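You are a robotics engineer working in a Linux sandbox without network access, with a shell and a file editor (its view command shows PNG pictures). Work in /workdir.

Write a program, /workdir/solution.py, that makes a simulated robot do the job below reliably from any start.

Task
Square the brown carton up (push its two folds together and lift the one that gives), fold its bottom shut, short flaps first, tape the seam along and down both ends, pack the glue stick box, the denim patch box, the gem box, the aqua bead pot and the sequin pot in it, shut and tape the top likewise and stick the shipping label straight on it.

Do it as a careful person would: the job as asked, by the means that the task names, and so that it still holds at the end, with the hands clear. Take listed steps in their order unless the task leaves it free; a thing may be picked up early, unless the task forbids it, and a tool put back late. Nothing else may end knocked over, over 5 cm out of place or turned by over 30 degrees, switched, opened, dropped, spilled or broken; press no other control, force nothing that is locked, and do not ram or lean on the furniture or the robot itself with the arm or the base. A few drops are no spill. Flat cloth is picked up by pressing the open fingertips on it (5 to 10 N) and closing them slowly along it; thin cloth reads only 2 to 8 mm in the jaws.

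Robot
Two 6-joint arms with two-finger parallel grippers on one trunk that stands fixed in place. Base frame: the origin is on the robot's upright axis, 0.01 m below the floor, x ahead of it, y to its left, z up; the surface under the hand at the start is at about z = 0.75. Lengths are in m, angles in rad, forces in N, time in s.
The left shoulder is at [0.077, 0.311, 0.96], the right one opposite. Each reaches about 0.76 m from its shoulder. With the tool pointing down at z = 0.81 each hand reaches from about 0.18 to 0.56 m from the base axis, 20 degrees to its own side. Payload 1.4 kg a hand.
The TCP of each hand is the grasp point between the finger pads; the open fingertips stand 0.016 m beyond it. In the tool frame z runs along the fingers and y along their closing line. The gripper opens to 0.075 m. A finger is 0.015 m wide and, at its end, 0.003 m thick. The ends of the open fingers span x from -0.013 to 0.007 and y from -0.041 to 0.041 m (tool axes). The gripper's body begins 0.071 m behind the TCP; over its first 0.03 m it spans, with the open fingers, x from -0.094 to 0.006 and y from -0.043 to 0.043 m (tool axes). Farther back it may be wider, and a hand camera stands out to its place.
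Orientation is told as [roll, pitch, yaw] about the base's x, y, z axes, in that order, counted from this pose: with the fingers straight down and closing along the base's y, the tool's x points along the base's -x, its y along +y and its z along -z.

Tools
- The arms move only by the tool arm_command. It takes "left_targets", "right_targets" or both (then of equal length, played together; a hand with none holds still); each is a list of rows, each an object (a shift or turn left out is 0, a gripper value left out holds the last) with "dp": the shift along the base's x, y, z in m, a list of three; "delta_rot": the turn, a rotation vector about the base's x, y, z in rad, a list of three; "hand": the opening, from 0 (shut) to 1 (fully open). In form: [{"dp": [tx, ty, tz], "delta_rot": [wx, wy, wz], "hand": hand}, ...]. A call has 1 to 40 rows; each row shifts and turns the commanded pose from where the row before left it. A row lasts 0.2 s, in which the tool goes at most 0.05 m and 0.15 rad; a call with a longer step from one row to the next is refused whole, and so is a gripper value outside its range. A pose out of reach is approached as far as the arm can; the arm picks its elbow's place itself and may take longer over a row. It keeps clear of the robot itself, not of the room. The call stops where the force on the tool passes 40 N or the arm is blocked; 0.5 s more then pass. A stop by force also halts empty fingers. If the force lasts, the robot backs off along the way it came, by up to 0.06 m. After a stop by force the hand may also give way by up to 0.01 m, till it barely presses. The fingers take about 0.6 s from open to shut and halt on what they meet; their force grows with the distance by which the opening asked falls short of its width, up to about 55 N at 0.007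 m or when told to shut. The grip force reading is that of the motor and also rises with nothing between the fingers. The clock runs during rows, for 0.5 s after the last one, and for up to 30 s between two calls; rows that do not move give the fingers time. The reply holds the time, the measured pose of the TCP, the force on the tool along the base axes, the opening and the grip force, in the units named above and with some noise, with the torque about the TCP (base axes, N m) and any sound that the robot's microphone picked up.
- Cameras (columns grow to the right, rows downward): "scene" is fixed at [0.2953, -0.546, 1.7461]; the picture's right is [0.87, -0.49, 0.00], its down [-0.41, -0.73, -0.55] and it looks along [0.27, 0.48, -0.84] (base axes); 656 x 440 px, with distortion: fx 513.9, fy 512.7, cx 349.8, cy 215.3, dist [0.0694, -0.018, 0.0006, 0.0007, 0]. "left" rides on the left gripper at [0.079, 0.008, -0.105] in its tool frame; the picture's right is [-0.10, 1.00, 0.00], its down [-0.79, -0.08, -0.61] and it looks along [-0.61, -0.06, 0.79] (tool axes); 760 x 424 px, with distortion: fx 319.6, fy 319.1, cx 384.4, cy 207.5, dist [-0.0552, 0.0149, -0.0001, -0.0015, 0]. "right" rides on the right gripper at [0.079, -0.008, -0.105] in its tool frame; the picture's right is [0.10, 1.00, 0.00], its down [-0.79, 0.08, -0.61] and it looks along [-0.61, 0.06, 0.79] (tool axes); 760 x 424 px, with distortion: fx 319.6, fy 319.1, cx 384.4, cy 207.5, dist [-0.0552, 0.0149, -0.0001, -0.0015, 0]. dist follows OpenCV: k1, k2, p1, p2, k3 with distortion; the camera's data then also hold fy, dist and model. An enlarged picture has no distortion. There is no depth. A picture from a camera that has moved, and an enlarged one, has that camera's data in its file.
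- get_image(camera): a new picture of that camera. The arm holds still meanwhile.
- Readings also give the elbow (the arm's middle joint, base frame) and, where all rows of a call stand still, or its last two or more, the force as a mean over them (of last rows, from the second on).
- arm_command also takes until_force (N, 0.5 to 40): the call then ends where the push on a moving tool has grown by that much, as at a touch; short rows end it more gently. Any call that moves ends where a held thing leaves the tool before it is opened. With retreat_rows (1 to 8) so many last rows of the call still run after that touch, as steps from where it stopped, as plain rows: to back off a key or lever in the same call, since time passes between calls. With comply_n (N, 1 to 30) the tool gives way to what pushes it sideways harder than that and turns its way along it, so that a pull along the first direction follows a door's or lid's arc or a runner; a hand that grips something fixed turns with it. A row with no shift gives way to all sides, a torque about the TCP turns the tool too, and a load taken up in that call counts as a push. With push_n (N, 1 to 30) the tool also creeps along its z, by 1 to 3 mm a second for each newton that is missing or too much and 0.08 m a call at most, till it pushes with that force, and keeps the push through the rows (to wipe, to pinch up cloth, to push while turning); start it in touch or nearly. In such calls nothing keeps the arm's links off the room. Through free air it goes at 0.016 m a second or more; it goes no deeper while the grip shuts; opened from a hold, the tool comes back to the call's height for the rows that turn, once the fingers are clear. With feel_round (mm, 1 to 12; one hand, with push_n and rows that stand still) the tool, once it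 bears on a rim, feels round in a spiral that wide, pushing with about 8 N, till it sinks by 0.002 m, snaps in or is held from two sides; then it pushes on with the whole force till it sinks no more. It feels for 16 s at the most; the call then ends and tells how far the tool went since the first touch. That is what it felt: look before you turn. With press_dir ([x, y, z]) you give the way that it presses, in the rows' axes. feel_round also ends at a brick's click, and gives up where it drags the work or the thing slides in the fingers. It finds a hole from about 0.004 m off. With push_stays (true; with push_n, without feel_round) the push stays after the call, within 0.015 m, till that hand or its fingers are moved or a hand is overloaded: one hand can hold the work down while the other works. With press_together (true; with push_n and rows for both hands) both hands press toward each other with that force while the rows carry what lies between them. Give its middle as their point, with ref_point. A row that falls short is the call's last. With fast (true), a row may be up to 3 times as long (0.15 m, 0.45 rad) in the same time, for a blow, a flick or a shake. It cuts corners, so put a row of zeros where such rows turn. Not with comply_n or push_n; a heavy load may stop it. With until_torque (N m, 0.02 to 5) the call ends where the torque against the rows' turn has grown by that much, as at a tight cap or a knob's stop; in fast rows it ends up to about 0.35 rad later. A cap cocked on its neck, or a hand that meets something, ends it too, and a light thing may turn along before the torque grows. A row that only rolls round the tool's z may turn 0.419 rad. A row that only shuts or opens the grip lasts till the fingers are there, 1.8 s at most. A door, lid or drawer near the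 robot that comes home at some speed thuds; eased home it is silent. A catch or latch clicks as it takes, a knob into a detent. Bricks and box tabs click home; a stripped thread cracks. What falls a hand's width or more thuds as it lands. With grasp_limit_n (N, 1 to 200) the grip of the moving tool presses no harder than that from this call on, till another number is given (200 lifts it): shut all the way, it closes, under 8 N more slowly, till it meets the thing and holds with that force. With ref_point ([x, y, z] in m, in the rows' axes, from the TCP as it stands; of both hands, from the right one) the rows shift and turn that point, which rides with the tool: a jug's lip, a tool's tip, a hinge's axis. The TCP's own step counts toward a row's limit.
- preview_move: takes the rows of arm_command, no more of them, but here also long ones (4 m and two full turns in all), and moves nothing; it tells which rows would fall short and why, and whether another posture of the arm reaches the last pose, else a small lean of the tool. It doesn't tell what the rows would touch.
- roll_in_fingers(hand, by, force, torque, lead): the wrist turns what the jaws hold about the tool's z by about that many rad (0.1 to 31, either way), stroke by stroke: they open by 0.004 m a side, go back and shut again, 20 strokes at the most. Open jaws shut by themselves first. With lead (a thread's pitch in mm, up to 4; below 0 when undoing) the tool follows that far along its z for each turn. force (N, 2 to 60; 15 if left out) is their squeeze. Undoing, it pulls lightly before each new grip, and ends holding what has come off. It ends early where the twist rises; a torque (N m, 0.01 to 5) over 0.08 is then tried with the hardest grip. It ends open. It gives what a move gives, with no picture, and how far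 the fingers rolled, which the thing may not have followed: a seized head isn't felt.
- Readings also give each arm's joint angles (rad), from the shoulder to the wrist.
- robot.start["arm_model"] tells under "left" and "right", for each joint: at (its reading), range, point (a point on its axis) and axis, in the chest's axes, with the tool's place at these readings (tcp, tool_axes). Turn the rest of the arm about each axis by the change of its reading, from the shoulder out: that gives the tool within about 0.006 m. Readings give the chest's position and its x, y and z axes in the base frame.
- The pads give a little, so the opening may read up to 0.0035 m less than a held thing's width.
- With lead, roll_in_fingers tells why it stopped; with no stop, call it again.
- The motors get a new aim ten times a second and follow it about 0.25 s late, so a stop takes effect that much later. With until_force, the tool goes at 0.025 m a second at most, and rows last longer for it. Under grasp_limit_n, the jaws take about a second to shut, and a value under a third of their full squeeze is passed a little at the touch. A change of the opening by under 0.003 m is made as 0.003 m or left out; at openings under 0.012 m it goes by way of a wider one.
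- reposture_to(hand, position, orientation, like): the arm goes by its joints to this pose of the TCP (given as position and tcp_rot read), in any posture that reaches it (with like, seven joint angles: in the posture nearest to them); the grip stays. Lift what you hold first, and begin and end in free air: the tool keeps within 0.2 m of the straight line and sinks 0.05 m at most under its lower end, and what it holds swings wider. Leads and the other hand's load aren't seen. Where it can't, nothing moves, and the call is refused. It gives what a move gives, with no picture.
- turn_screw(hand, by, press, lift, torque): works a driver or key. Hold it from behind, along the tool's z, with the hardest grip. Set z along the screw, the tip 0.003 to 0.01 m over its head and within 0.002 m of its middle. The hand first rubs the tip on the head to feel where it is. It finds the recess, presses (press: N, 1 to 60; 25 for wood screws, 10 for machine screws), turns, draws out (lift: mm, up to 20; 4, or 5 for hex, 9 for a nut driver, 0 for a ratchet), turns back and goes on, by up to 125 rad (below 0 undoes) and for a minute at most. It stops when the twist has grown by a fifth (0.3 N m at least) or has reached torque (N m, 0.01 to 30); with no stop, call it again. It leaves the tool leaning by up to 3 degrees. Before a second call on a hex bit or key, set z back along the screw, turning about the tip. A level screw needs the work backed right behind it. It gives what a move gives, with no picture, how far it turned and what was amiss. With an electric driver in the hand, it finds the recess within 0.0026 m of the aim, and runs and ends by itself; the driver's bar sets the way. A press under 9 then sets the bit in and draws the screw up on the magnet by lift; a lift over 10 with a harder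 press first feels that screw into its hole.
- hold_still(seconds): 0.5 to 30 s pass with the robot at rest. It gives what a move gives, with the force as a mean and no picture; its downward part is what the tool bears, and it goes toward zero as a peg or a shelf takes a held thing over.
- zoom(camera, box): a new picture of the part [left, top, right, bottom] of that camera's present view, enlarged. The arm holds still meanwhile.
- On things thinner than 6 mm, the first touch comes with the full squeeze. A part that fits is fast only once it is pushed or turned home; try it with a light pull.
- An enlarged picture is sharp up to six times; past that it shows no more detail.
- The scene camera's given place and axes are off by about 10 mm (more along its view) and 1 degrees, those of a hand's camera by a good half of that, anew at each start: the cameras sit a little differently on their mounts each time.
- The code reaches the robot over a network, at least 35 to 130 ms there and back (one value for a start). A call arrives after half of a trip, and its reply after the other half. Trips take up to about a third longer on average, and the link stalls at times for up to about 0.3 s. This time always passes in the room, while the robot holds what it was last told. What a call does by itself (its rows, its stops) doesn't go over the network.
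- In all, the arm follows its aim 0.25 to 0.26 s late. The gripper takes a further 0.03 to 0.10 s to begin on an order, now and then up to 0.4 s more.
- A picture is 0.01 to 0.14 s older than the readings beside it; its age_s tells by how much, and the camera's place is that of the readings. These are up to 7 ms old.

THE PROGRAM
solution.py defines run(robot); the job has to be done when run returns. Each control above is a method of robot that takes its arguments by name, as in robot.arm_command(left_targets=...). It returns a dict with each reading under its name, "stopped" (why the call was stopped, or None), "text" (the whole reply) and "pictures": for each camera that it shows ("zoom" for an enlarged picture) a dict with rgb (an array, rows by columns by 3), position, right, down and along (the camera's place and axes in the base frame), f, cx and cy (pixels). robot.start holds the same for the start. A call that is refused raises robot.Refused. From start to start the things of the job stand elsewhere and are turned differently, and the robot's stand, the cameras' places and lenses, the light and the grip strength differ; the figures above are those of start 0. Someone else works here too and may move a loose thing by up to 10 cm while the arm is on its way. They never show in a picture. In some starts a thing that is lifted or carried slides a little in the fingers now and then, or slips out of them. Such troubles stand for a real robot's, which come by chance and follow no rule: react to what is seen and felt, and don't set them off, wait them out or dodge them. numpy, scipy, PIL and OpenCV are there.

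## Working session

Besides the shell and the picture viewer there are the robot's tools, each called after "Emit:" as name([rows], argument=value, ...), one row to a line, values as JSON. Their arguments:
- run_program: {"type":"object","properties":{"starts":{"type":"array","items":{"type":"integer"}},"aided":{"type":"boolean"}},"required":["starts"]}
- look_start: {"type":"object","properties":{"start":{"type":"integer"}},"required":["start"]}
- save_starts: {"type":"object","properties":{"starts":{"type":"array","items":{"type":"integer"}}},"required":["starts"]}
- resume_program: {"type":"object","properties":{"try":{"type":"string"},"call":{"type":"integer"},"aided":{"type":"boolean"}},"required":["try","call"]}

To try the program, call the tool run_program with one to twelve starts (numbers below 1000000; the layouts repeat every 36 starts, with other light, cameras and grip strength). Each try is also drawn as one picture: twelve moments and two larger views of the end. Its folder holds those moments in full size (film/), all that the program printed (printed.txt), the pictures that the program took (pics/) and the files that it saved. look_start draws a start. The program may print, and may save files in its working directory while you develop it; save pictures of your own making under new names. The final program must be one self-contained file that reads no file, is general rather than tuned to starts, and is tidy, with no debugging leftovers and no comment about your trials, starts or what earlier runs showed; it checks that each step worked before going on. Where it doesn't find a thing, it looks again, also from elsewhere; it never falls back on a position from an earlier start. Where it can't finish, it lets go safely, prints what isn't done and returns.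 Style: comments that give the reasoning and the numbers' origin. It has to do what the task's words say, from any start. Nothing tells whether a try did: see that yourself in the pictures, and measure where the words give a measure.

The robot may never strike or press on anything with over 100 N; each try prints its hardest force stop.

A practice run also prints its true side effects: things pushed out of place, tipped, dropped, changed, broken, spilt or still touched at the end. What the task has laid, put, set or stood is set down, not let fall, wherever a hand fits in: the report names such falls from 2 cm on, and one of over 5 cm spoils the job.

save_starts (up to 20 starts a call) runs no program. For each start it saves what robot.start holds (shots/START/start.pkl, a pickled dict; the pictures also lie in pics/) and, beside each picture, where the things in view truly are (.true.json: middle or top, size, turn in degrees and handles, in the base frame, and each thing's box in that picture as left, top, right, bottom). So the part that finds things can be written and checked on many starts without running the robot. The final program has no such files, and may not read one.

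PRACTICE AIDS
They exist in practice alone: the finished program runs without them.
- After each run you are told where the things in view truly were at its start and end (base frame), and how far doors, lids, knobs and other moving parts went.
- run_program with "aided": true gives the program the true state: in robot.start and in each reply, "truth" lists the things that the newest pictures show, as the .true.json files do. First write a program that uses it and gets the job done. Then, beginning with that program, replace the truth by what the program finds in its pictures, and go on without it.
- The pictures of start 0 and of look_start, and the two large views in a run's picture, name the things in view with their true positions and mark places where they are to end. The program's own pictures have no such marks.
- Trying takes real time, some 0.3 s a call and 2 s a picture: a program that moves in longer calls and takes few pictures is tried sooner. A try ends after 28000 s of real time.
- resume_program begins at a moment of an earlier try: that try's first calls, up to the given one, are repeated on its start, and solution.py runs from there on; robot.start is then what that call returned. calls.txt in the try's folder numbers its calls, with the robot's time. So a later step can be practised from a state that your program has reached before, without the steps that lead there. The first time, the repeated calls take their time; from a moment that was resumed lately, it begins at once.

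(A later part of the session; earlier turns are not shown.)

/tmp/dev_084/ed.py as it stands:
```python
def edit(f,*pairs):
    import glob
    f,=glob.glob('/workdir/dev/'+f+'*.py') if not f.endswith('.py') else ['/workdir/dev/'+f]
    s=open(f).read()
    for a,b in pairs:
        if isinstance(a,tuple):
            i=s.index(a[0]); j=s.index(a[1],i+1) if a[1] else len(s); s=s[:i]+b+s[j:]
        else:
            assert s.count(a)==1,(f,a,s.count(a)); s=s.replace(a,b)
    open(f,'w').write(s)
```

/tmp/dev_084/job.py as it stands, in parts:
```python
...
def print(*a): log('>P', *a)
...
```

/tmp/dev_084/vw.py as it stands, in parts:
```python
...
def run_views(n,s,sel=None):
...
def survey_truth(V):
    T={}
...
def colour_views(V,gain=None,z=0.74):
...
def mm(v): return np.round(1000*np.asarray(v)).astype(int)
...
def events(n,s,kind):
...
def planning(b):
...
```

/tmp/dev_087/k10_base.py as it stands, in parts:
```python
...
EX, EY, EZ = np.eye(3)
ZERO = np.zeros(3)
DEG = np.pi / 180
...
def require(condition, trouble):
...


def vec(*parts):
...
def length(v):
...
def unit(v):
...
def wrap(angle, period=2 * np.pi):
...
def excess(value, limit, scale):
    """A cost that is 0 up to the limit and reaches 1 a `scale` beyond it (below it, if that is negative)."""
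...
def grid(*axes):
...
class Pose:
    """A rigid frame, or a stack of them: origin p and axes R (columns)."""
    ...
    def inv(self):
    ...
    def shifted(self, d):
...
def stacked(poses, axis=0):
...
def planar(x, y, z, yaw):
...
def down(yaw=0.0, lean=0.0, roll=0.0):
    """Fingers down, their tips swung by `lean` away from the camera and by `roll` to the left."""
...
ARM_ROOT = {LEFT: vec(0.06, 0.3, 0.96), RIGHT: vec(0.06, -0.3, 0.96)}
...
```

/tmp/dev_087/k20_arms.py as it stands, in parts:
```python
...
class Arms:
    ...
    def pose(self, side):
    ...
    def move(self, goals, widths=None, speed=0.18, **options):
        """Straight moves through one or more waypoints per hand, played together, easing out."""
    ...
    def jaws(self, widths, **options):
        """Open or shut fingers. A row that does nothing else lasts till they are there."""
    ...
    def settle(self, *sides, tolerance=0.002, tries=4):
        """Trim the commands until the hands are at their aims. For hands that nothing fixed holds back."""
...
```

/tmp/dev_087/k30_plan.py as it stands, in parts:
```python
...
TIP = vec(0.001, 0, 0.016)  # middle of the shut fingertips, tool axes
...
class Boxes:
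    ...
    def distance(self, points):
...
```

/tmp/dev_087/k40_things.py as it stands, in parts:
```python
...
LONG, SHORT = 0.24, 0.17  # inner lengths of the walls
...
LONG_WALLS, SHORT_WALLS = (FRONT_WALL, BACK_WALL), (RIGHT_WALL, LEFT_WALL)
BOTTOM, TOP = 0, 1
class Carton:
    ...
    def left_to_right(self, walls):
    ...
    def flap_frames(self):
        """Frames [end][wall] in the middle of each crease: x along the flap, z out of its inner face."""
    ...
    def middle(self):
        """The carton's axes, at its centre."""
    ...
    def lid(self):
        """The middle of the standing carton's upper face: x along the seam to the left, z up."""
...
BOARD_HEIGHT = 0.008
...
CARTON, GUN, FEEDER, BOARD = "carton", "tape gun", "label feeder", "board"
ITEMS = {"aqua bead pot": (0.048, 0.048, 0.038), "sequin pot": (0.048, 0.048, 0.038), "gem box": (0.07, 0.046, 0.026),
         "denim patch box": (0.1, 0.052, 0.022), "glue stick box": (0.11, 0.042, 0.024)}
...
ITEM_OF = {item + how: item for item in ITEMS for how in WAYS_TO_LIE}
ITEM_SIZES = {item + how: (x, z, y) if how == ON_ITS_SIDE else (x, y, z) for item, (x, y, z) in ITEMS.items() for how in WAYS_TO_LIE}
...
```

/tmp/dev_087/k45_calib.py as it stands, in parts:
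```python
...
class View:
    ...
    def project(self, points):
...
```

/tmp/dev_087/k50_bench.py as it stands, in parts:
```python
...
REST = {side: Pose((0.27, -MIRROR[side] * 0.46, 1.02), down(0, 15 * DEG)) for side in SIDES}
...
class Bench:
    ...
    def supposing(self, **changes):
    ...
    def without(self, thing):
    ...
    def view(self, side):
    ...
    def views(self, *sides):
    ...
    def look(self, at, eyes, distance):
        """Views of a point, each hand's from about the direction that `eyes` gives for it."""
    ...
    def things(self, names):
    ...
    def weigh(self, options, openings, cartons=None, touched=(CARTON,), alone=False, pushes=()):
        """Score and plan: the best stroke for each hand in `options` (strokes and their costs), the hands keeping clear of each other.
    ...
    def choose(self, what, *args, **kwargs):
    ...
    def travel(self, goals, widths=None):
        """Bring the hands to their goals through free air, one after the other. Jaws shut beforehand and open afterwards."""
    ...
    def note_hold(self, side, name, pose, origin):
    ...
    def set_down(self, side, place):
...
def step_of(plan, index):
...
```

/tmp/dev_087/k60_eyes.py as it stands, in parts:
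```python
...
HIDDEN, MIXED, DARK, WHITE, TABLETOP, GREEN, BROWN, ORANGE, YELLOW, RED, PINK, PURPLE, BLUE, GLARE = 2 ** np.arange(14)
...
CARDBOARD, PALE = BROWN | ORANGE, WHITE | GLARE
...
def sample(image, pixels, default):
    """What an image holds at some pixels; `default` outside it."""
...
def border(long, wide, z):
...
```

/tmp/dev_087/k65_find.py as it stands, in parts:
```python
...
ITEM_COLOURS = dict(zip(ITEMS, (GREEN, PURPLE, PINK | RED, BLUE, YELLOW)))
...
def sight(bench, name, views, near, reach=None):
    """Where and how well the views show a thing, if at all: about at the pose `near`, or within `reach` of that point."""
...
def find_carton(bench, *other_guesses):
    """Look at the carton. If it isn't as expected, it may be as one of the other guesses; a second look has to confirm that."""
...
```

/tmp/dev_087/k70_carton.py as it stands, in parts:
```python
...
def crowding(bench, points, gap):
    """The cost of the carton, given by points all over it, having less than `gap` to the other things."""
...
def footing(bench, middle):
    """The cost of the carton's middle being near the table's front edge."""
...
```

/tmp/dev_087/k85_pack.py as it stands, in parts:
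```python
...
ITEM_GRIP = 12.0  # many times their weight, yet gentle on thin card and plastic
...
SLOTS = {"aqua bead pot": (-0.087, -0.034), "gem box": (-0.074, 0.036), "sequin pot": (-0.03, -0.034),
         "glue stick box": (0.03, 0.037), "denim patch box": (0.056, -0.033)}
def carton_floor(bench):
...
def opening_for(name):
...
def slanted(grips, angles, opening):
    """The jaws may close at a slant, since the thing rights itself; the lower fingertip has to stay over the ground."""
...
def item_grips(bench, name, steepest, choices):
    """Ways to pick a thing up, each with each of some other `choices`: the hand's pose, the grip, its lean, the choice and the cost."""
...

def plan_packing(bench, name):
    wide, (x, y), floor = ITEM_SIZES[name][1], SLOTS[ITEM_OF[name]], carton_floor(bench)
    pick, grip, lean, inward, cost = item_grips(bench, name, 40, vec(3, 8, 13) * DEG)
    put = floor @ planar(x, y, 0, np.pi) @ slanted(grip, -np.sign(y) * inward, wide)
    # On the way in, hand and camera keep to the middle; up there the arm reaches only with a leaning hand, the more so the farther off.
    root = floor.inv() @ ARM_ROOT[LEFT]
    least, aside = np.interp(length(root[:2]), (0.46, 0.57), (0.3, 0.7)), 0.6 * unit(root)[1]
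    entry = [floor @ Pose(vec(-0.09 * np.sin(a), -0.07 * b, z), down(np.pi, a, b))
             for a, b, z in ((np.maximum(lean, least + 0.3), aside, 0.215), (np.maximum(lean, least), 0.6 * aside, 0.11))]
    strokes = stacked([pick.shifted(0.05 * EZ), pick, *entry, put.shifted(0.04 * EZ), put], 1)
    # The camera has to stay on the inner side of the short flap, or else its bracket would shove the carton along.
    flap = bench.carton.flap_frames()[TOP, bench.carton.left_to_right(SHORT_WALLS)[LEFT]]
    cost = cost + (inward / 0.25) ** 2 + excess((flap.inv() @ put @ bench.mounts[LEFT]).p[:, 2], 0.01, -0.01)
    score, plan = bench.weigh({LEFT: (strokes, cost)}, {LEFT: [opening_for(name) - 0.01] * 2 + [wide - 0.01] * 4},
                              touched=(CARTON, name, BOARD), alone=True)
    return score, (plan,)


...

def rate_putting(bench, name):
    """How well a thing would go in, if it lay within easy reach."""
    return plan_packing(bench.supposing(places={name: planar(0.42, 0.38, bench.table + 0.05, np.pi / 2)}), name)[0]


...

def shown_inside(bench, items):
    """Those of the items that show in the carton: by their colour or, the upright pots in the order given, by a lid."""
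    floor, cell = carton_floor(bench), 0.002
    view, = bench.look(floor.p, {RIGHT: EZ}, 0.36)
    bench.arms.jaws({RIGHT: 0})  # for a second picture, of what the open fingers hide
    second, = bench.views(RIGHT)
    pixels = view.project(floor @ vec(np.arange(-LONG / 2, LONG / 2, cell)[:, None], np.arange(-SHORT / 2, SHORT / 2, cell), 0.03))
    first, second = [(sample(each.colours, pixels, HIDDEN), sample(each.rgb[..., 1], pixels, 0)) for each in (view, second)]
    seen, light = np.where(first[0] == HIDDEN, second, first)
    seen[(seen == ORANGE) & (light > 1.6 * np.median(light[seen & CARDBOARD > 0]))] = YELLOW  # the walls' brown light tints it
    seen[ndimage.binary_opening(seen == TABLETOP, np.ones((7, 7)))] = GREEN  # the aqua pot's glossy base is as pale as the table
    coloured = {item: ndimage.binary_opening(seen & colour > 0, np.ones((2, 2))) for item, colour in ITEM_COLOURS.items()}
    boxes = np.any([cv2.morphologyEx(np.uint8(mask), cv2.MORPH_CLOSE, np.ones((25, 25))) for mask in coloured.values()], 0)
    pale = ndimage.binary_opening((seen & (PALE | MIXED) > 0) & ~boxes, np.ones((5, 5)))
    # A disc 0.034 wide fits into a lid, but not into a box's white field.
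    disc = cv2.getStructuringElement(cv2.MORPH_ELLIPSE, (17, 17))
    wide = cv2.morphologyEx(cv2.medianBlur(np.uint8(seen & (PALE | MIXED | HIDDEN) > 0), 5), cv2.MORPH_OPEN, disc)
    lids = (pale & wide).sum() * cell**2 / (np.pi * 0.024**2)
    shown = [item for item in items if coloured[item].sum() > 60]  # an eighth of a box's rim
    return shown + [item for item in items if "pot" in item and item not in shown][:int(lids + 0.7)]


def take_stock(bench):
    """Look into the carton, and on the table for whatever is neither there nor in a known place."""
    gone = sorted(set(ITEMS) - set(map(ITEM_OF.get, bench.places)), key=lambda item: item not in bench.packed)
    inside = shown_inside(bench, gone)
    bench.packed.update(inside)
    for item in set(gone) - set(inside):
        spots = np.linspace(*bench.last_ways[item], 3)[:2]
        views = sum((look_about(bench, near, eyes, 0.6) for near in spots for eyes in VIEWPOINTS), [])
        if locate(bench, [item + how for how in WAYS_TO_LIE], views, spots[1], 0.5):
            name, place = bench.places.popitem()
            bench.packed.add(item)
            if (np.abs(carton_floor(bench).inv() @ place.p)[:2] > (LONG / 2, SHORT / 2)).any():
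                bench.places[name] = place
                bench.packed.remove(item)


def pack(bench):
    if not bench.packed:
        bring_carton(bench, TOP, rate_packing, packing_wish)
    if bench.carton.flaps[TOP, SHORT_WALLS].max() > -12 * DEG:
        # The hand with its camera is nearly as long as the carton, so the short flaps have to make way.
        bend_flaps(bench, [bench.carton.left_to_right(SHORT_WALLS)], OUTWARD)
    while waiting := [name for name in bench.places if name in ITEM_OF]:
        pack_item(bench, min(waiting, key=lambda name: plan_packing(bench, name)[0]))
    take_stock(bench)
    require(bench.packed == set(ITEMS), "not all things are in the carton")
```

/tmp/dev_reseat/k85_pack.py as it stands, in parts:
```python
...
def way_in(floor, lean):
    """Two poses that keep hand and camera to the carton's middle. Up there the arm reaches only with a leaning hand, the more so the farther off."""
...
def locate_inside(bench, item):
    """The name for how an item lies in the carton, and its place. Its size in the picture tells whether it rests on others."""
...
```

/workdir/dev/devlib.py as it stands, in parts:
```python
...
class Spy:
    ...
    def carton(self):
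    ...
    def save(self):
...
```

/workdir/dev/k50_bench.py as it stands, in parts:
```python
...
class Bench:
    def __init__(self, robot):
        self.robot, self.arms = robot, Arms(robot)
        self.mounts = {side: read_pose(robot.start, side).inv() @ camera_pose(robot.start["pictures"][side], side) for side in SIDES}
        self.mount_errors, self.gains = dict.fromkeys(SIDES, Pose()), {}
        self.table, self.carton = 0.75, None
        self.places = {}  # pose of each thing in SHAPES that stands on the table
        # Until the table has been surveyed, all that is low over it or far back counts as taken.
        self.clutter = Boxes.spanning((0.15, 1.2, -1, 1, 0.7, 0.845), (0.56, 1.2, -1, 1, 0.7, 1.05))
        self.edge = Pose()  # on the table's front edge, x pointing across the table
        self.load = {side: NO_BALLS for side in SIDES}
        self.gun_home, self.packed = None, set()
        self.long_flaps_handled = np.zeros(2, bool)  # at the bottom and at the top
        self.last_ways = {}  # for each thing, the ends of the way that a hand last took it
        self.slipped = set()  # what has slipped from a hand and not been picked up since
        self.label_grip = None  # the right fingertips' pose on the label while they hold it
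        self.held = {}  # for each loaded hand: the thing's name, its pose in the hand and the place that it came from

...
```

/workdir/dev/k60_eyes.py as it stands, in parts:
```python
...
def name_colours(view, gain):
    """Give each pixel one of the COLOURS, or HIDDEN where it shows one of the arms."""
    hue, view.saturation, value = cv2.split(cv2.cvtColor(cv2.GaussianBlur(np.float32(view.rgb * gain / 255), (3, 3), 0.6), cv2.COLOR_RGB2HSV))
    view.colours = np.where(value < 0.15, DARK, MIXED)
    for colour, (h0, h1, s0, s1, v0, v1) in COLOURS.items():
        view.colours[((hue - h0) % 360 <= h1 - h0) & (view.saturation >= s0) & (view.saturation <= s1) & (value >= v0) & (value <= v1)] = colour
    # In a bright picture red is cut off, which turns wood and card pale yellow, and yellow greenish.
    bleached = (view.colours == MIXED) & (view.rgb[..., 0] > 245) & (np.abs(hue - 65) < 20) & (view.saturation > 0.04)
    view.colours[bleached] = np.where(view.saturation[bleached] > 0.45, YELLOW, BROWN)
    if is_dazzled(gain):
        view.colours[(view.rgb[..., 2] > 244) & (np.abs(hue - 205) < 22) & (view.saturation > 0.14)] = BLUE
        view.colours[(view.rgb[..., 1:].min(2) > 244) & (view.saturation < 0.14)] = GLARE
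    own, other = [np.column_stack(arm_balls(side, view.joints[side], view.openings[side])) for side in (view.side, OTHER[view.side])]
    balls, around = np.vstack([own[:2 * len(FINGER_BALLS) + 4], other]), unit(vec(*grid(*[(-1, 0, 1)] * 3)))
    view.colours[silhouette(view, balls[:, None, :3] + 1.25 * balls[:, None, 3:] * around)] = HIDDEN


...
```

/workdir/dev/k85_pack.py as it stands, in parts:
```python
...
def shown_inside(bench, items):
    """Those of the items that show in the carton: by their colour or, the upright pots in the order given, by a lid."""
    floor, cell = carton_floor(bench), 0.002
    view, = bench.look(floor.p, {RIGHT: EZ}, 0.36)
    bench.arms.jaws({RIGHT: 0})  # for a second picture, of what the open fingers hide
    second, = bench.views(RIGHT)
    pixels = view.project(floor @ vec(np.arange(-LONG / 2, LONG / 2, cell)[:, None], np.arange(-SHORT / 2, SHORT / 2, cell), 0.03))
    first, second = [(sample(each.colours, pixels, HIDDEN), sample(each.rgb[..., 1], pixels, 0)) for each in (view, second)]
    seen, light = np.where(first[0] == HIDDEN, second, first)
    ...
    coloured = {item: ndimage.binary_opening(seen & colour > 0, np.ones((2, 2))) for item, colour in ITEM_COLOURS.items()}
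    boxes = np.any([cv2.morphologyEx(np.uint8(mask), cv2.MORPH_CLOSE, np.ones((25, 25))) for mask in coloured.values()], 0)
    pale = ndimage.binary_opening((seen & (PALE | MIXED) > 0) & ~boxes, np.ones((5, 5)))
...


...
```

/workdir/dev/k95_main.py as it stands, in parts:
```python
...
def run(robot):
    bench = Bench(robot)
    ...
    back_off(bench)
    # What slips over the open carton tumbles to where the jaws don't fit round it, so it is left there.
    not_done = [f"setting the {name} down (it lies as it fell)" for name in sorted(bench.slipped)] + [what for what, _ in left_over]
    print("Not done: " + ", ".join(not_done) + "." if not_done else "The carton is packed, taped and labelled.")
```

```bash
cd /workdir && python3 - <<'E'
exec(open('/workdir/dev/ed.py').read())
edit('k60',("""    view.colours = np.where(value < 0.15, DARK, MIXED)
""","""    # White that is cut off has lost its cast, so the gains would tint it.
    view.saturation[(view.rgb.min(2) > 230) & (view.rgb[..., gain.argmin()] > 244)] = 0
    view.colours = np.where(value < 0.15, DARK, MIXED)
"""))
E
cat > dev/a.py <<'E'
exec(open('/workdir/dev/vw.py').read())
V=run_views(88,3037)[:28]; b=run_views.bench
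colour_views(V,b.gains); z,c,T=survey_truth(V)
for name in (FEEDER,BOARD,*ITEMS):
    for vs in (V,V[::2]):
        p,q=sight(b,name,vs,T[name].p,0.2); print(name,None if p is None else mm(p.p-T[name].p),round(q,2),end=' | ')
    print()
import glob
print(glob.glob('runs/086*'))
ims=[]
for e,load in events(86,3015,'inside'):
    b,V=load(); F=carton_floor(b); print(e['n'],e['name'],mm(F.inv()@V[0].pose.p))
    P=F@vec(np.arange(-.135,.135,.001)[None,:],np.arange(.1,-.1,-.001)[:,None],.03)
    ims.append(np.vstack([sample(V[0].rgb,V[0].project(P),0),sample(V[1].rgb,V[0].project(P),0)]))
from PIL import Image
ims+= [0*ims[0]]*(-len(ims)%5)
Image.fromarray(np.vstack([np.hstack(ims[i:i+5]) for i in range(0,len(ims),5)])).save('dev/m.png')
E
python3 dev/a.py; sed -n '/^class Arms/,$p' dev/k20_arms.py
```

```text
label feeder [-11   3  -3] 0.74 | label feeder [-13   9  -3] 0.75 | 
board [-9  4 -3] 0.77 | board [-9  4 -3] 0.79 | 
aqua bead pot [-8  4 -3] 0.87 | aqua bead pot [-9  4 -3] 0.82 | 
sequin pot [-8  4 -3] 0.81 | sequin pot [-8  4 -3] 0.73 | 
gem box [-8  4 -3] 0.87 | gem box [-8  4 -3] 0.86 | 
denim patch box [-9  4 -3] 0.76 | denim patch box [-9  4 -3] 0.8 | 
glue stick box [-10   3  -3] 0.77 | glue stick box [-9  3 -3] 0.88 | 
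['runs/086_start3015']
503 sequin pot [-26  15 358]
524 sequin pot [ 28  14 357]
547 sequin pot [ 29  15 357]
601 gem box [-25  15 357]
625 gem box [ 29  13 356]
647 gem box [ 29  13 356]
700 denim patch box [-27  15 357]
753 glue stick box [-26  15 357]
774 glue stick box [ 29  12 356]
795 glue stick box [ 28  12 355]
class Arms:
    """Absolute moves of the true hands on top of the robot's relative rows.

    `aim` is where a hand is wanted. What is `sent` differs from it, joint by joint, by the joint's
    zero offset, by the lag that friction causes in the direction that the joint is `going`, by the
    bend that makes the soft joint exert the wanted `push`, and by a `trim` from the readings.
    """

    def __init__(self, robot):
        self.robot, self.reply = robot, robot.start
        self.width = {side: self.opening(side) for side in SIDES}
        self.point = {side: TIP for side in SIDES}  # where the push acts, in tool axes
        self.burden = {side: (ZERO, ZERO) for side in SIDES}  # the force that holds a load up, and where it acts
        self.berth = 0.0  # grows when the robot cuts a move short to keep clear of itself, so that the next plan differs
        self.aim, self.sent, self.going, self.trim, self.push, self.wanted = {}, {}, {}, {}, {}, {}
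        for side in SIDES:
            self.resync(side)

    def resync(self, side):
        """After a stop the robot takes the read pose as its command."""
        self.sent[side] = read_pose(self.reply, side)
        self.aim[side] = self.pose(side)
        self.going[side], self.trim[side], self.push[side] = np.zeros(6), np.zeros(6), ZERO
        self.wanted[side] = self.joints(side)

    def anchor(self, side):
        """After a row that fell short the robot's command is unknown; this sets it outright. For free air."""
        self.resync(side)
        try:
            self.reply = self.robot.reposture_to(hand=side, position=self.reply[side + "_position"],
                                                 orientation=self.reply[side + "_tcp_rot"],
                                                 like=self.reply[side + "_joint angles"])
        except self.robot.Refused:
            pass

    def joints(self, side, reading=None):
        """The true joint angles, for the newest or a given reading of the TCP."""
        read = arm_posture(side, read_pose(self.reply, side) if reading is None else reading)[0]
        torque = JOINT_STIFFNESS * (arm_posture(side, self.sent[side])[0] - read) - weight_torque(side, read)
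        return read + JOINT_ZERO[side] - give(torque)

    def pose(self, side):
        return tool_pose(side, self.joints(side))

    def force(self, side):
        return np.array(self.reply.get(side + "_mean force", self.reply[side + "_ft_force"]))

    def opening(self, side):
        return self.reply[side + "_gripper_width"]

    def _lead(self, side, goal, push):
        q = arm_posture(side, goal)[0]
        extra = bearing(side, q, [(push, self.point[side]), self.burden[side]])
        torque = extra - weight_torque(side, q)
        q = q + extra / JOINT_STIFFNESS
        change = q - self.wanted[side]
        self.going[side] = np.clip(self.going[side] + change / 0.008, -1, 1)
        self.trim[side] = self.trim[side] * np.exp(-np.abs(change) / 0.2)
        self.aim[side], self.push[side], self.wanted[side] = goal, push, q
        lag = (JOINT_LAG + LAG_PER_TORQUE * np.abs(torque)) * self.going[side] + self.trim[side]
        q = q - JOINT_ZERO[side] + lag + give(torque + lag * JOINT_STIFFNESS)
        return tool_pose(side, np.clip(q, JOINT_LOW + (0.005, 0.005, 0.3, 0.005, 0.005, 0.005), JOINT_HIGH - 0.005))

    def play(self, paths, widths=None, push=None, **options):
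        """Run lists of poses, one per row. `push` gives, per hand, the force that it is to exert by the last row."""
        widths, push = widths or {}, push or {}
        paths = {**{side: [self.aim[side]] for side in {**widths, **push}}, **paths}
        for side, path in paths.items():
            room = margin(side, stacked([self.aim[side], *path]))
            require(((room[1:] > -0.05) | (np.diff(room) > -0.01)).all(), f"the {side} hand can't reach {np.round(path[-1].p, 3)}")
        count = max(map(len, paths.values()))
        self.width.update(widths)
        pushes = {side: np.linspace(self.push[side], push.get(side, self.push[side]), count + 1)[1:] for side in paths}
        steps, last = [], dict(self.sent)
        for i in range(count):
            goal = {side: self._lead(side, path[min(i, len(path) - 1)], pushes[side][i])
                    for side, path in paths.items()}
            n = int(max((last[side].gap(goal[side]) / ROW_LIMIT).max() for side in paths)) + 1
            steps += [{side: last[side].toward(goal[side], (k + 1) / n) for side in paths} for k in range(n)]
            last = goal
        for first in range(0, len(steps), MAX_ROWS):
            rows = {side: [] for side in paths}
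            for step in steps[first:first + MAX_ROWS]:
                for side, goal in step.items():
                    here, self.sent[side] = self.sent[side], goal
                    rows[side].append({"dp": (goal.p - here.p).tolist(), "delta_rot": here.turn_to(goal).tolist(),
                                       **({"hand": hand_value(widths[side])} if side in widths else {})})
            self._send(rows, options)

    def _send(self, rows, options):
        self.reply = self.robot.arm_command(**{side + "_targets": rows[side] for side in rows}, **options)
        moving = any("dp" in each[0] for each in rows.values())
        if self.reply["stopped"] or moving and "out of reach" in self.reply["text"]:
            for side in rows:
                self.resync(side)
            self.berth = min(self.berth + 0.003 * ("would meet" in self.reply["text"]), 0.006)
            raise Failed(f"a move was cut short ({self.reply['stopped'] or 'out of reach'})")

    def move(self, goals, widths=None, speed=0.18, **options):
        """Straight moves through one or more waypoints per hand, played together, easing out."""
        goals = {side: [g] if isinstance(g, Pose) and not g.shape else list(g) for side, g in goals.items()}
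        count = max(map(len, goals.values()))
        points = {side: stacked([self.aim[side]] + g + g[-1:] * (count - len(g))) for side, g in goals.items()}
        step = (speed * ROW_TIME, min(0.13, 6 * speed * ROW_TIME))
        rows = np.max([(p[:-1].gap(p[1:]) / step).max(-1) for p in points.values()], 0)
        marks = np.r_[0, np.cumsum(rows + 1e-6)]
        tail = min(0.7, 0.5 * marks[-1])
        cruise = marks[-1] - tail
        times = np.r_[np.linspace(0, cruise, int(cruise) + 2)[1:], cruise + 0.7 * tail, marks[-1]]
        share, leg = np.modf(np.minimum(np.interp(times, marks, np.arange(count + 1)), count - 1e-9))
        leg = leg.astype(int)
        return self.play({side: p[leg].toward(p[leg + 1], share) for side, p in points.items()}, widths, **options)

    def press(self, push, rows=3):
        """Change the pushes without going anywhere."""
        return self.play({side: [self.aim[side]] * rows for side in push}, push=push)

    def jaws(self, widths, **options):
        """Open or shut fingers. A row that does nothing else lasts till they are there."""
        self.width.update(widths)
        self._send({side: [{"hand": hand_value(width)}] for side, width in widths.items()}, options)

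    def settle(self, *sides, tolerance=0.002, tries=4):
        """Trim the commands until the hands are at their aims. For hands that nothing fixed holds back."""
        for _ in range(tries):
            off = [side for side in sides if length(self.pose(side).p - self.aim[side].p) > tolerance]
            if not off:
                return
            for side in off:
                error = arm_posture(side, self.aim[side])[0] - self.joints(side)
                # A joint that is led the right way and still short needs more lead.
                self.trim[side] = np.clip(self.trim[side] + error * np.where(self.going[side] * error > 0, 0.8, 0.3), -MAX_TRIM, MAX_TRIM)
                self.going[side] = np.clip(self.going[side] + error / 0.008, -1, 1)
            self.play({side: [self.aim[side]] * 2 for side in off})
```

View /workdir/dev/m.png

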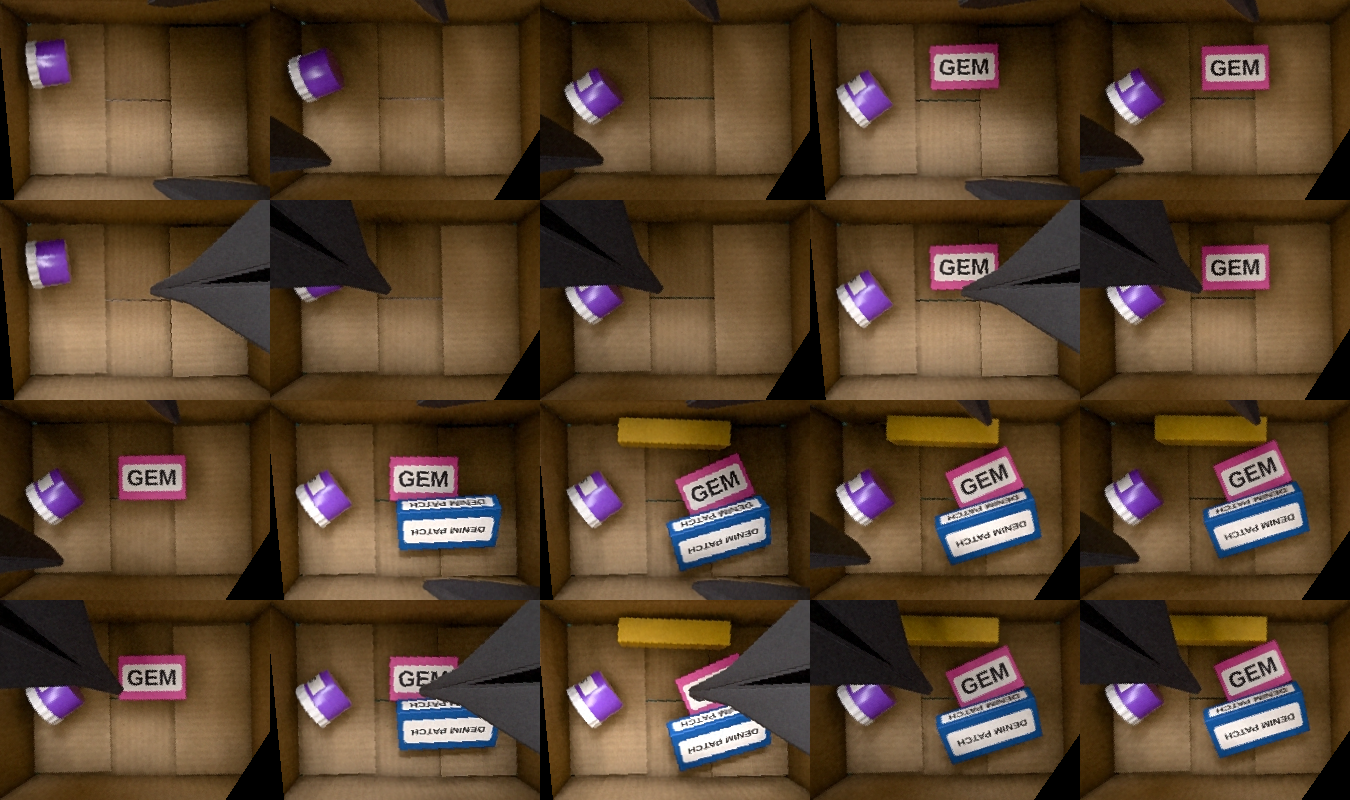

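```bash
cd /workdir && grep -n "def hand_value" -A4 dev/k20_arms.py; grep -n "def excess" -A4 dev/k10_base.py; grep -n "def wrap" -A3 dev/k10_base.py; python3 - <<'E'
exec(open('/workdir/dev/ed.py').read())
edit('k50',("""        self.gun_home, self.packed = None, set()
""","""        self.gun_home = None
        self.packed, self.fallen_in = set(), set()  # the items in the carton, and those of them that are to come out again
"""))
edit('k85',
(("def plan_packing(bench, name):","def rate_putting(bench, name):"),'''def way_in(bench, lean):
    """Two poses that keep hand and camera to the carton's middle. Up there the arm reaches only with a leaning hand, the more so the farther off."""
    floor = carton_floor(bench)
    root = floor.inv() @ ARM_ROOT[LEFT]
    least, aside = np.interp(length(root[:2]), (0.46, 0.57), (0.3, 0.7)), 0.6 * unit(root)[1]
    return [floor @ Pose(vec(-0.09 * np.sin(a), -0.07 * b, z), down(np.pi, a, b))
            for a, b, z in ((np.maximum(lean, least + 0.3), aside, 0.215), (np.maximum(lean, least), 0.6 * aside, 0.11))]


def camera_outside(bench, hands):
    """Cost of a camera that isn't on the inner side of the short flap, where its bracket would shove the carton along."""
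    flap = bench.carton.flap_frames()[TOP, bench.carton.left_to_right(SHORT_WALLS)[LEFT]]
    return excess((flap.inv() @ hands @ bench.mounts[LEFT]).p[:, 2], 0.01, -0.01)


def plan_packing(bench, name):
    wide, (x, y) = ITEM_SIZES[name][1], SLOTS[ITEM_OF[name]]
    pick, grip, lean, inward, cost = item_grips(bench, name, 40, vec(3, 8, 13) * DEG)
    put = carton_floor(bench) @ planar(x, y, 0, np.pi) @ slanted(grip, -np.sign(y) * inward, wide)
    strokes = stacked([pick.shifted(0.05 * EZ), pick, *way_in(bench, lean), put.shifted(0.04 * EZ), put], 1)
    cost = cost + (inward / 0.25) ** 2 + camera_outside(bench, put)
    score, plan = bench.weigh({LEFT: (strokes, cost)}, {LEFT: [opening_for(name) - 0.01] * 2 + [wide - 0.01] * 4},
                              touched=(CARTON, name, BOARD), alone=True)
    return score, (plan,)


def free_place(bench, name):
    """A place for an item within easy reach, wholly on the board or wholly off it."""
    x, y, yaw = grid(np.arange(0.3, 0.55, 0.015), np.arange(0.1, 0.55, 0.015), np.arange(-60, 91, 30) * DEG)
    points = planar(x, y, bench.table, yaw)[:, None] @ border(*ITEM_SIZES[name][:2], 0)
    off_board = bench.things([BOARD]).distance(points)
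    on_board = off_board.max(1) < 0.001
    places = planar(x, y, bench.table + BOARD_HEIGHT * on_board, yaw)
    costs = (((x - 0.42) / 0.08) ** 2 + ((y - 0.36) / 0.2) ** 2 + 0.2 * yaw**2 + crowding(bench.without(name).without(BOARD), points, 0.04)
             + excess(bench.carton.boxes().distance(points).min(1), 0.12, -0.03) + footing(bench, places.p + 0.03 * EX))
    return places[np.where(on_board | (off_board.min(1) > 0.025), costs, np.inf).argmin()]


def plan_fetching(bench, name):
    place = free_place(bench, name)
    pick, grip, _, turn, cost = item_grips(bench, name, 60, (0, np.pi))
    put = place @ planar(0, 0, 0, turn) @ grip
    strokes = stacked([pick.shifted(0.05 * EZ), pick, put.shifted(0.05 * EZ), put], 1)
    score, plan = bench.weigh({LEFT: (strokes, cost)}, {LEFT: opening_for(name) - 0.01}, touched=(name, BOARD), alone=True)
    return score, (plan, place)


'''),
(("def shown_inside(bench, items):","def take_stock(bench):"),'''CELL = 0.002
INSIDE = vec(np.arange(-LONG / 2, LONG / 2, CELL)[:, None], np.arange(-SHORT / 2, SHORT / 2, CELL), 0.03)  # between a box's height and a pot's


def map_inside(bench):
    """Look into the carton from straight above. Returns which cells INSIDE show each item's colour, and which a pot's lid."""
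    floor = carton_floor(bench)
    view, = bench.look(floor.p, {RIGHT: EZ}, 0.36)
    bench.arms.jaws({RIGHT: 0})  # for a second picture, of what the open fingers hide
    second, = bench.views(RIGHT)
    pixels = view.project(floor @ INSIDE)
    first, second = [(sample(each.colours, pixels, HIDDEN), sample(each.rgb[..., 1], pixels, 0)) for each in (view, second)]
    seen, light = np.where(first[0] == HIDDEN, second, first)
    seen[(seen == ORANGE) & (light > 1.6 * np.median(light[seen & CARDBOARD > 0]))] = YELLOW  # the walls' brown light tints it
    seen[ndimage.binary_opening(seen == TABLETOP, np.ones((7, 7)))] = GREEN  # the aqua pot's glossy base is as pale as the table
    coloured = {item: ndimage.binary_opening(seen & colour > 0, np.ones((2, 2))) for item, colour in ITEM_COLOURS.items()}
    boxes = np.any([filled_in(mask) for mask in coloured.values()], 0)
    pale = ndimage.binary_opening((seen & (PALE | MIXED) > 0) & ~boxes, np.ones((5, 5)))
    # A disc 0.034 wide fits into a lid, but not into a box's white field.
    disc = cv2.getStructuringElement(cv2.MORPH_ELLIPSE, (17, 17))
    wide = cv2.morphologyEx(cv2.medianBlur(np.uint8(seen & (PALE | MIXED | HIDDEN) > 0), 5), cv2.MORPH_OPEN, disc)
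    return coloured, pale & (wide > 0)


def filled_in(mask):
    return cv2.morphologyEx(np.uint8(mask), cv2.MORPH_CLOSE, np.ones((25, 25)))


def shown_inside(bench, items):
    """Those of the items that show in the carton: by their colour or, the upright pots in the order given, by a lid."""
    coloured, lids = map_inside(bench)
    shown = [item for item in items if coloured[item].sum() > 60]  # an eighth of a box's rim
    return shown + [item for item in items if "pot" in item and item not in shown][:int(lids.sum() * CELL**2 / (np.pi * 0.024**2) + 0.7)]


'''),
("""    bench.packed.update(inside)
""","""    bench.fallen_in.update(set(inside) - bench.packed)
    bench.packed.update(inside)
"""),
("def pack(bench):",'''def locate_inside(bench, item):
    """The bench with the places of all that is in the carton, and the name for how the fallen item lies."""
    floor, (coloured, lids) = carton_floor(bench), map_inside(bench)
    there = bench.supposing(places={**bench.places, **{other: floor @ planar(*SLOTS[other], 0, 0) for other in bench.packed - {item}}})
    mask = coloured[item] | lids & ("pot" in item) & (there.things(bench.packed).distance(floor @ INSIDE) > 0.003)
    require(mask.sum() > 60, f"the {item} fell into the carton, and how it lies can't be made out")
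    patches = ndimage.label(ndimage.binary_dilation(mask, iterations=2 if "pot" in item else 8))[0] * mask
    (x, y), sides, angle = cv2.minAreaRect(np.float32(INSIDE[patches == np.bincount(patches[mask]).argmax(), :2]))
    name = item + ON_ITS_SIDE * bool("box" in item and min(sides) < np.mean(ITEMS[item][1:]) - CELL)
    # The hand can turn but little between the walls; a box that is more askew turns in the jaws.
    place = floor @ planar(x, y, 0, np.clip(wrap((angle + 90 * (sides[0] < sides[1])) * DEG, np.pi), -0.35, 0.35) * ("box" in item))
    # With its middle nearer to another item than half the gap between the rows, it lies on top of that.
    below = [ITEMS[other][2] for other in bench.packed if there.things([other]).distance(place.p) < 0.012]
    there.places[name] = place.shifted(max(below, default=0) * EZ)
    return there, name


def reach_in(bench, way, opening):
    bench.travel({RIGHT: REST[RIGHT], LEFT: way[0]}, {LEFT: opening})
    bench.arms.move({LEFT: way[1:]}, speed=0.06)
    bench.arms.settle(LEFT, tolerance=0.003, tries=2)


def lift_out(bench, name):
    """Grip a thing in the carton, however wide it turns out to be, if the jaws fit round it. Returns whether it is held."""
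    arms, place, opening = bench.arms, free_place(bench, name), opening_for(name)
    pick, grip, lean, turn, cost = item_grips(bench, name, 40, (0, np.pi))
    tips = pick[:, None] @ (TIP + np.outer((-1, 1), (opening / 2 + 0.003) * EY))
    beside = bench.carton.boxes()[:4] + bench.things(bench.packed - {name})
    cost = cost / 2 + camera_outside(bench, pick) + excess(beside.distance(tips).min(1), 0.001, -0.001)
    strokes = stacked([*way_in(bench, lean), pick.shifted(0.045 * EZ), pick, place @ planar(0, 0, 0, turn) @ grip], 1)
    score, plan = bench.weigh({LEFT: (strokes, cost)}, {LEFT: opening - 0.01}, touched=(CARTON, BOARD, name, *bench.packed), alone=True)
    if score < 5:
        reach_in(bench, plan[LEFT][:3], opening)
        arms.move(step_of(plan, 3), speed=0.04)
        arms.jaws({LEFT: 0}, grasp_limit_n=ITEM_GRIP)
        arms.move(step_of(plan, 2), speed=0.04)
        if arms.opening(LEFT) > 0.015:
            bench.note_hold(LEFT, name, plan[LEFT][4].inv() @ place, place)
            bench.packed.remove(ITEM_OF[name])
        arms.move(step_of(plan, [1, 0]), speed=0.06)
    return LEFT in bench.held


def draw_into_row(bench, name):
    """Set the shut fingertips on a thing in the carton and draw it to where there is room on both its sides."""
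    arms, floor = bench.arms, carton_floor(bench)
    top = floor.inv() @ bench.places[name] @ (ITEM_SIZES[name][2] * EZ)
    way = vec(np.clip(top[0], -0.07, 0.05), 0.03 * np.sign(top[1]), top[2]) - top
    goal = top + way + 0.006 * unit(way)  # by so much the hand trails
    lean, aside = grid(np.arange(-20, 41, 10) * DEG, np.arange(-30, 31, 10) * DEG)
    dragging = [floor @ Pose(tip, down(np.pi, lean, aside)) @ Pose(-TIP) for tip in (top + 0.03 * EZ, top, goal, goal + 0.03 * EZ)]
    options = {LEFT: (stacked(way_in(bench, lean) + dragging, 1), lean**2 + aside**2 + camera_outside(bench, dragging[1]))}
    stroke = bench.choose(f"reach the {name}", options, {LEFT: 0}, touched=(CARTON, name, *bench.packed), alone=True)[LEFT]
    reach_in(bench, stroke[:3], 0)
    arms.move({LEFT: stroke[3]}, speed=0.04, push={LEFT: -3 * EZ})
    arms.move({LEFT: stroke[4]}, speed=0.03)
    arms.move({LEFT: stroke[5]}, speed=0.06, push={LEFT: ZERO})
    arms.move({LEFT: stroke[[1, 0]]}, speed=0.06)


def take_out(bench, item):
    """Bring an item that has fallen into the carton back to the table, where it can be seen and gripped well enough to pack it."""
    for _ in range(4):
        if lift_out(*locate_inside(bench, item)):
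            name, _, place = bench.held[LEFT]
            bench.set_down(LEFT, place)
            del bench.places[name]
            find_carton(bench)
            return take_stock(bench)
        draw_into_row(*locate_inside(bench, item))
        find_carton(bench)


def pack(bench):'''),
("""    while waiting := [name""","""    while bench.fallen_in:
        take_out(bench, bench.fallen_in.pop())
    while waiting := [name"""))
edit('k95',("""    # What slips over the open carton tumbles to where the jaws don't fit round it, so it is left there.
""",""))
E
cat dev/ed.py; sed -n '/^def plan_fetching/,/^def rate_packing/p' dev/k85_pack.py; sed -n '/^def shown_inside/,/^def locate_inside/p' dev/k85_pack.py; grep -n "^CELL\|^INSIDE\|def unit" -A1 dev/k*.py
```

```text
22:def hand_value(width):
23-    return float(np.clip(width / FULL_OPENING, 0, 1))
24-
25-
26-class Arms:
75:def excess(value, limit, scale):
76-    """A cost that is 0 up to the limit and reaches 1 a `scale` beyond it (below it, if that is negative)."""
77-    return np.maximum((value - limit) / scale, 0) ** 3
78-
79-
71:def wrap(angle, period=2 * np.pi):
72-    return (angle + period / 2) % period - period / 2
73-
74-
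def edit(f,*pairs):
    import glob
    f,=glob.glob('/workdir/dev/'+f+'*.py') if not f.endswith('.py') else ['/workdir/dev/'+f]
    s=open(f).read()
    for a,b in pairs:
        if isinstance(a,tuple):
            i=s.index(a[0]); j=s.index(a[1],i+1) if a[1] else len(s); s=s[:i]+b+s[j:]
        else:
            assert s.count(a)==1,(f,a,s.count(a)); s=s.replace(a,b)
    open(f,'w').write(s)
def plan_fetching(bench, name):
    place = free_place(bench, name)
    pick, grip, _, turn, cost = item_grips(bench, name, 60, (0, np.pi))
    put = place @ planar(0, 0, 0, turn) @ grip
    strokes = stacked([pick.shifted(0.05 * EZ), pick, put.shifted(0.05 * EZ), put], 1)
    score, plan = bench.weigh({LEFT: (strokes, cost)}, {LEFT: opening_for(name) - 0.01}, touched=(name, BOARD), alone=True)
    return score, (plan, place)


def rate_putting(bench, name):
    """How well a thing would go in, if it lay within easy reach."""
    return plan_packing(bench.supposing(places={name: planar(0.42, 0.38, bench.table + 0.05, np.pi / 2)}), name)[0]


def rate_packing(bench):
def shown_inside(bench, items):
    """Those of the items that show in the carton: by their colour or, the upright pots in the order given, by a lid."""
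    coloured, lids = map_inside(bench)
    shown = [item for item in items if coloured[item].sum() > 60]  # an eighth of a box's rim
    return shown + [item for item in items if "pot" in item and item not in shown][:int(lids.sum() * CELL**2 / (np.pi * 0.024**2) + 0.7)]


def take_stock(bench):
    """Look into the carton, and on the table for whatever is neither there nor in a known place."""
    gone = sorted(set(ITEMS) - set(map(ITEM_OF.get, bench.places)), key=lambda item: item not in bench.packed)
    inside = shown_inside(bench, gone)
    bench.fallen_in.update(set(inside) - bench.packed)
    bench.packed.update(inside)
    for item in set(gone) - set(inside):
        spots = np.linspace(*bench.last_ways[item], 3)[:2]
        views = sum((look_about(bench, near, eyes, 0.6) for near in spots for eyes in VIEWPOINTS), [])
        if locate(bench, [item + how for how in WAYS_TO_LIE], views, spots[1], 0.5):
            name, place = bench.places.popitem()
            bench.packed.add(item)
            if (np.abs(carton_floor(bench).inv() @ place.p)[:2] > (LONG / 2, SHORT / 2)).any():
                bench.places[name] = place
                bench.packed.remove(item)


def locate_inside(bench, item):
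dev/k10_base.py:45:def unit(v):
dev/k10_base.py-46-    return np.asarray(v, float) / np.maximum(length(v), 1e-12)[..., None]
--
dev/k85_pack.py:149:CELL = 0.002
dev/k85_pack.py:150:INSIDE = vec(np.arange(-LONG / 2, LONG / 2, CELL)[:, None], np.arange(-SHORT / 2, SHORT / 2, CELL), 0.03)  # between a box's height and a pot's
dev/k85_pack.py-151-
```

```bash
cd /workdir && python3 - <<'E'
exec(open('/workdir/dev/ed.py').read())
edit('k85',('''def filled_in(mask):
    return cv2.morphologyEx(np.uint8(mask), cv2.MORPH_CLOSE, np.ones((25, 25)))


''',''),("[filled_in(mask) for","[cv2.morphologyEx(np.uint8(mask), cv2.MORPH_CLOSE, np.ones((25, 25))) for"))
E
cat > dev/a.py <<'E'
exec(open('/workdir/dev/vw.py').read())
class Stop(Exception): pass
def scores(there,name):
    out=[]
    def weigh(*a,**k):
        out.append(round(float(Bench.weigh(there,*a,**k)[0]),1)); raise Stop
    there.weigh=weigh
    for f in (lift_out,draw_into_row):
        try: f(there,name)
        except Stop: pass
    return out
t=time.time()
for e,load in events(86,3015,'inside'):
    b,V=load(); F=carton_floor(b); planning(b); b.look=lambda *a:V[:1]; b.views=lambda *a:V[1:]; b.arms.jaws=lambda *a:None
    b.packed={e['name']}
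    there,name=locate_inside(b,e['name']); p=F.inv()@there.places[name]; tr=V[0].e['truth'].get(e['name'])
    print(e['n'],name,mm(p.p),round(p.yaw/DEG),'true',tr and mm(F.inv()@(tr['centre']+b.off)),scores(there,name),round(time.time()-t))
for name,xs,ys in (('sequin pot',(-.095,-.07,0,.07,.095),(-.061,-.045,-.03,.03,.045,.061)),('gem box',(-.084,0,.084),(-.061,-.045,-.03,.03,.045,.061)),('denim patch box',(-.069,0,.069),(-.058,-.04,-.03,.03,.04,.058))):
    print(name); b.packed={name}
    for x in xs: print(x,[scores(b.supposing(places={name:F@planar(x,y,0,0)}),name) for y in ys])
E
timeout 500 python3 dev/a.py
```

```text
503 sequin pot [-83  38   0] 0 true [-91  39  24] [1.3, 1.2] 0
524 sequin pot [-88  26   0] 0 true [-92  25  24] [1.2, 2.0] 1
547 sequin pot [-79   6   0] 0 true [-85   4  24] [0.3, 0.7] 1
601 gem box [19 34  0] 0 true [17 36 12] [13.8, 0.0] 1
625 gem box [20 32  0] 0 true [18 32 12] [13.8, 0.0] 2
647 gem box [16 24  0] 0 true [16 22 11] [13.7, 0.0] 2
700 denim patch box [ 44 -23   0] 4 true [ 40 -23  24] [1.0, 8.3] 3
753 glue stick box (on its side) [-3 66  0] 0 true [-4 69 21] [4.4, 0.2] 3
774 glue stick box (on its side) [-3 71  0] -2 true [-4 69 21] [8.8, 0.6] 3
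795 glue stick box (on its side) [-4 72  0] 0 true [-6 70 21] [8.8, 0.9] 4
sequin potTraceback (most recent call last):
  File "/workdir/dev/a.py", line 20, in <module>
    for x in xs: print(x,[scores(b.supposing(places={name:F@planar(x,y,0,0)}),name) for y in ys])
                          ~~~~~~^^^^^^^^^^^^^^^^^^^^^^^^^^^^^^^^^^^^^^^^^^^^^^^^^^^
  File "/workdir/dev/a.py", line 9, in scores
    try: f(there,name)
         ~^^^^^^^^^^^^
  File "/workdir/dev/k85_pack.py", line 222, in lift_out
    arms, place, opening = bench.arms, free_place(bench, name), opening_for(name)
                                       ~~~~~~~~~~^^^^^^^^^^^^^
  File "/workdir/dev/k85_pack.py", line 69, in free_place
    costs = (((x - 0.42) / 0.08) ** 2 + ((y - 0.36) / 0.2) ** 2 + 0.2 * yaw**2 + crowding(bench.without(name).without(BOARD), points, 0.04)
                                                                                 ~~~~~~~~^^^^^^^^^^^^^^^^^^^^^^^^^^^^^^^^^^^^^^^^^^^^^^^^^^
  File "/workdir/dev/k70_carton.py", line 104, in crowding
    return excess(room_for_carton(bench, points).min(-1, initial=gap), gap, -gap / 2)
                  ~~~~~~~~~~~~~~~^^^^^^^^^^^^^^^
  File "/workdir/dev/k70_carton.py", line 98, in room_for_carton
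    label = FEEDER_SHAPE[1].at(bench.places[FEEDER])
                               ~~~~~~~~~~~~^^^^^^^^
KeyError: 'label feeder'
```

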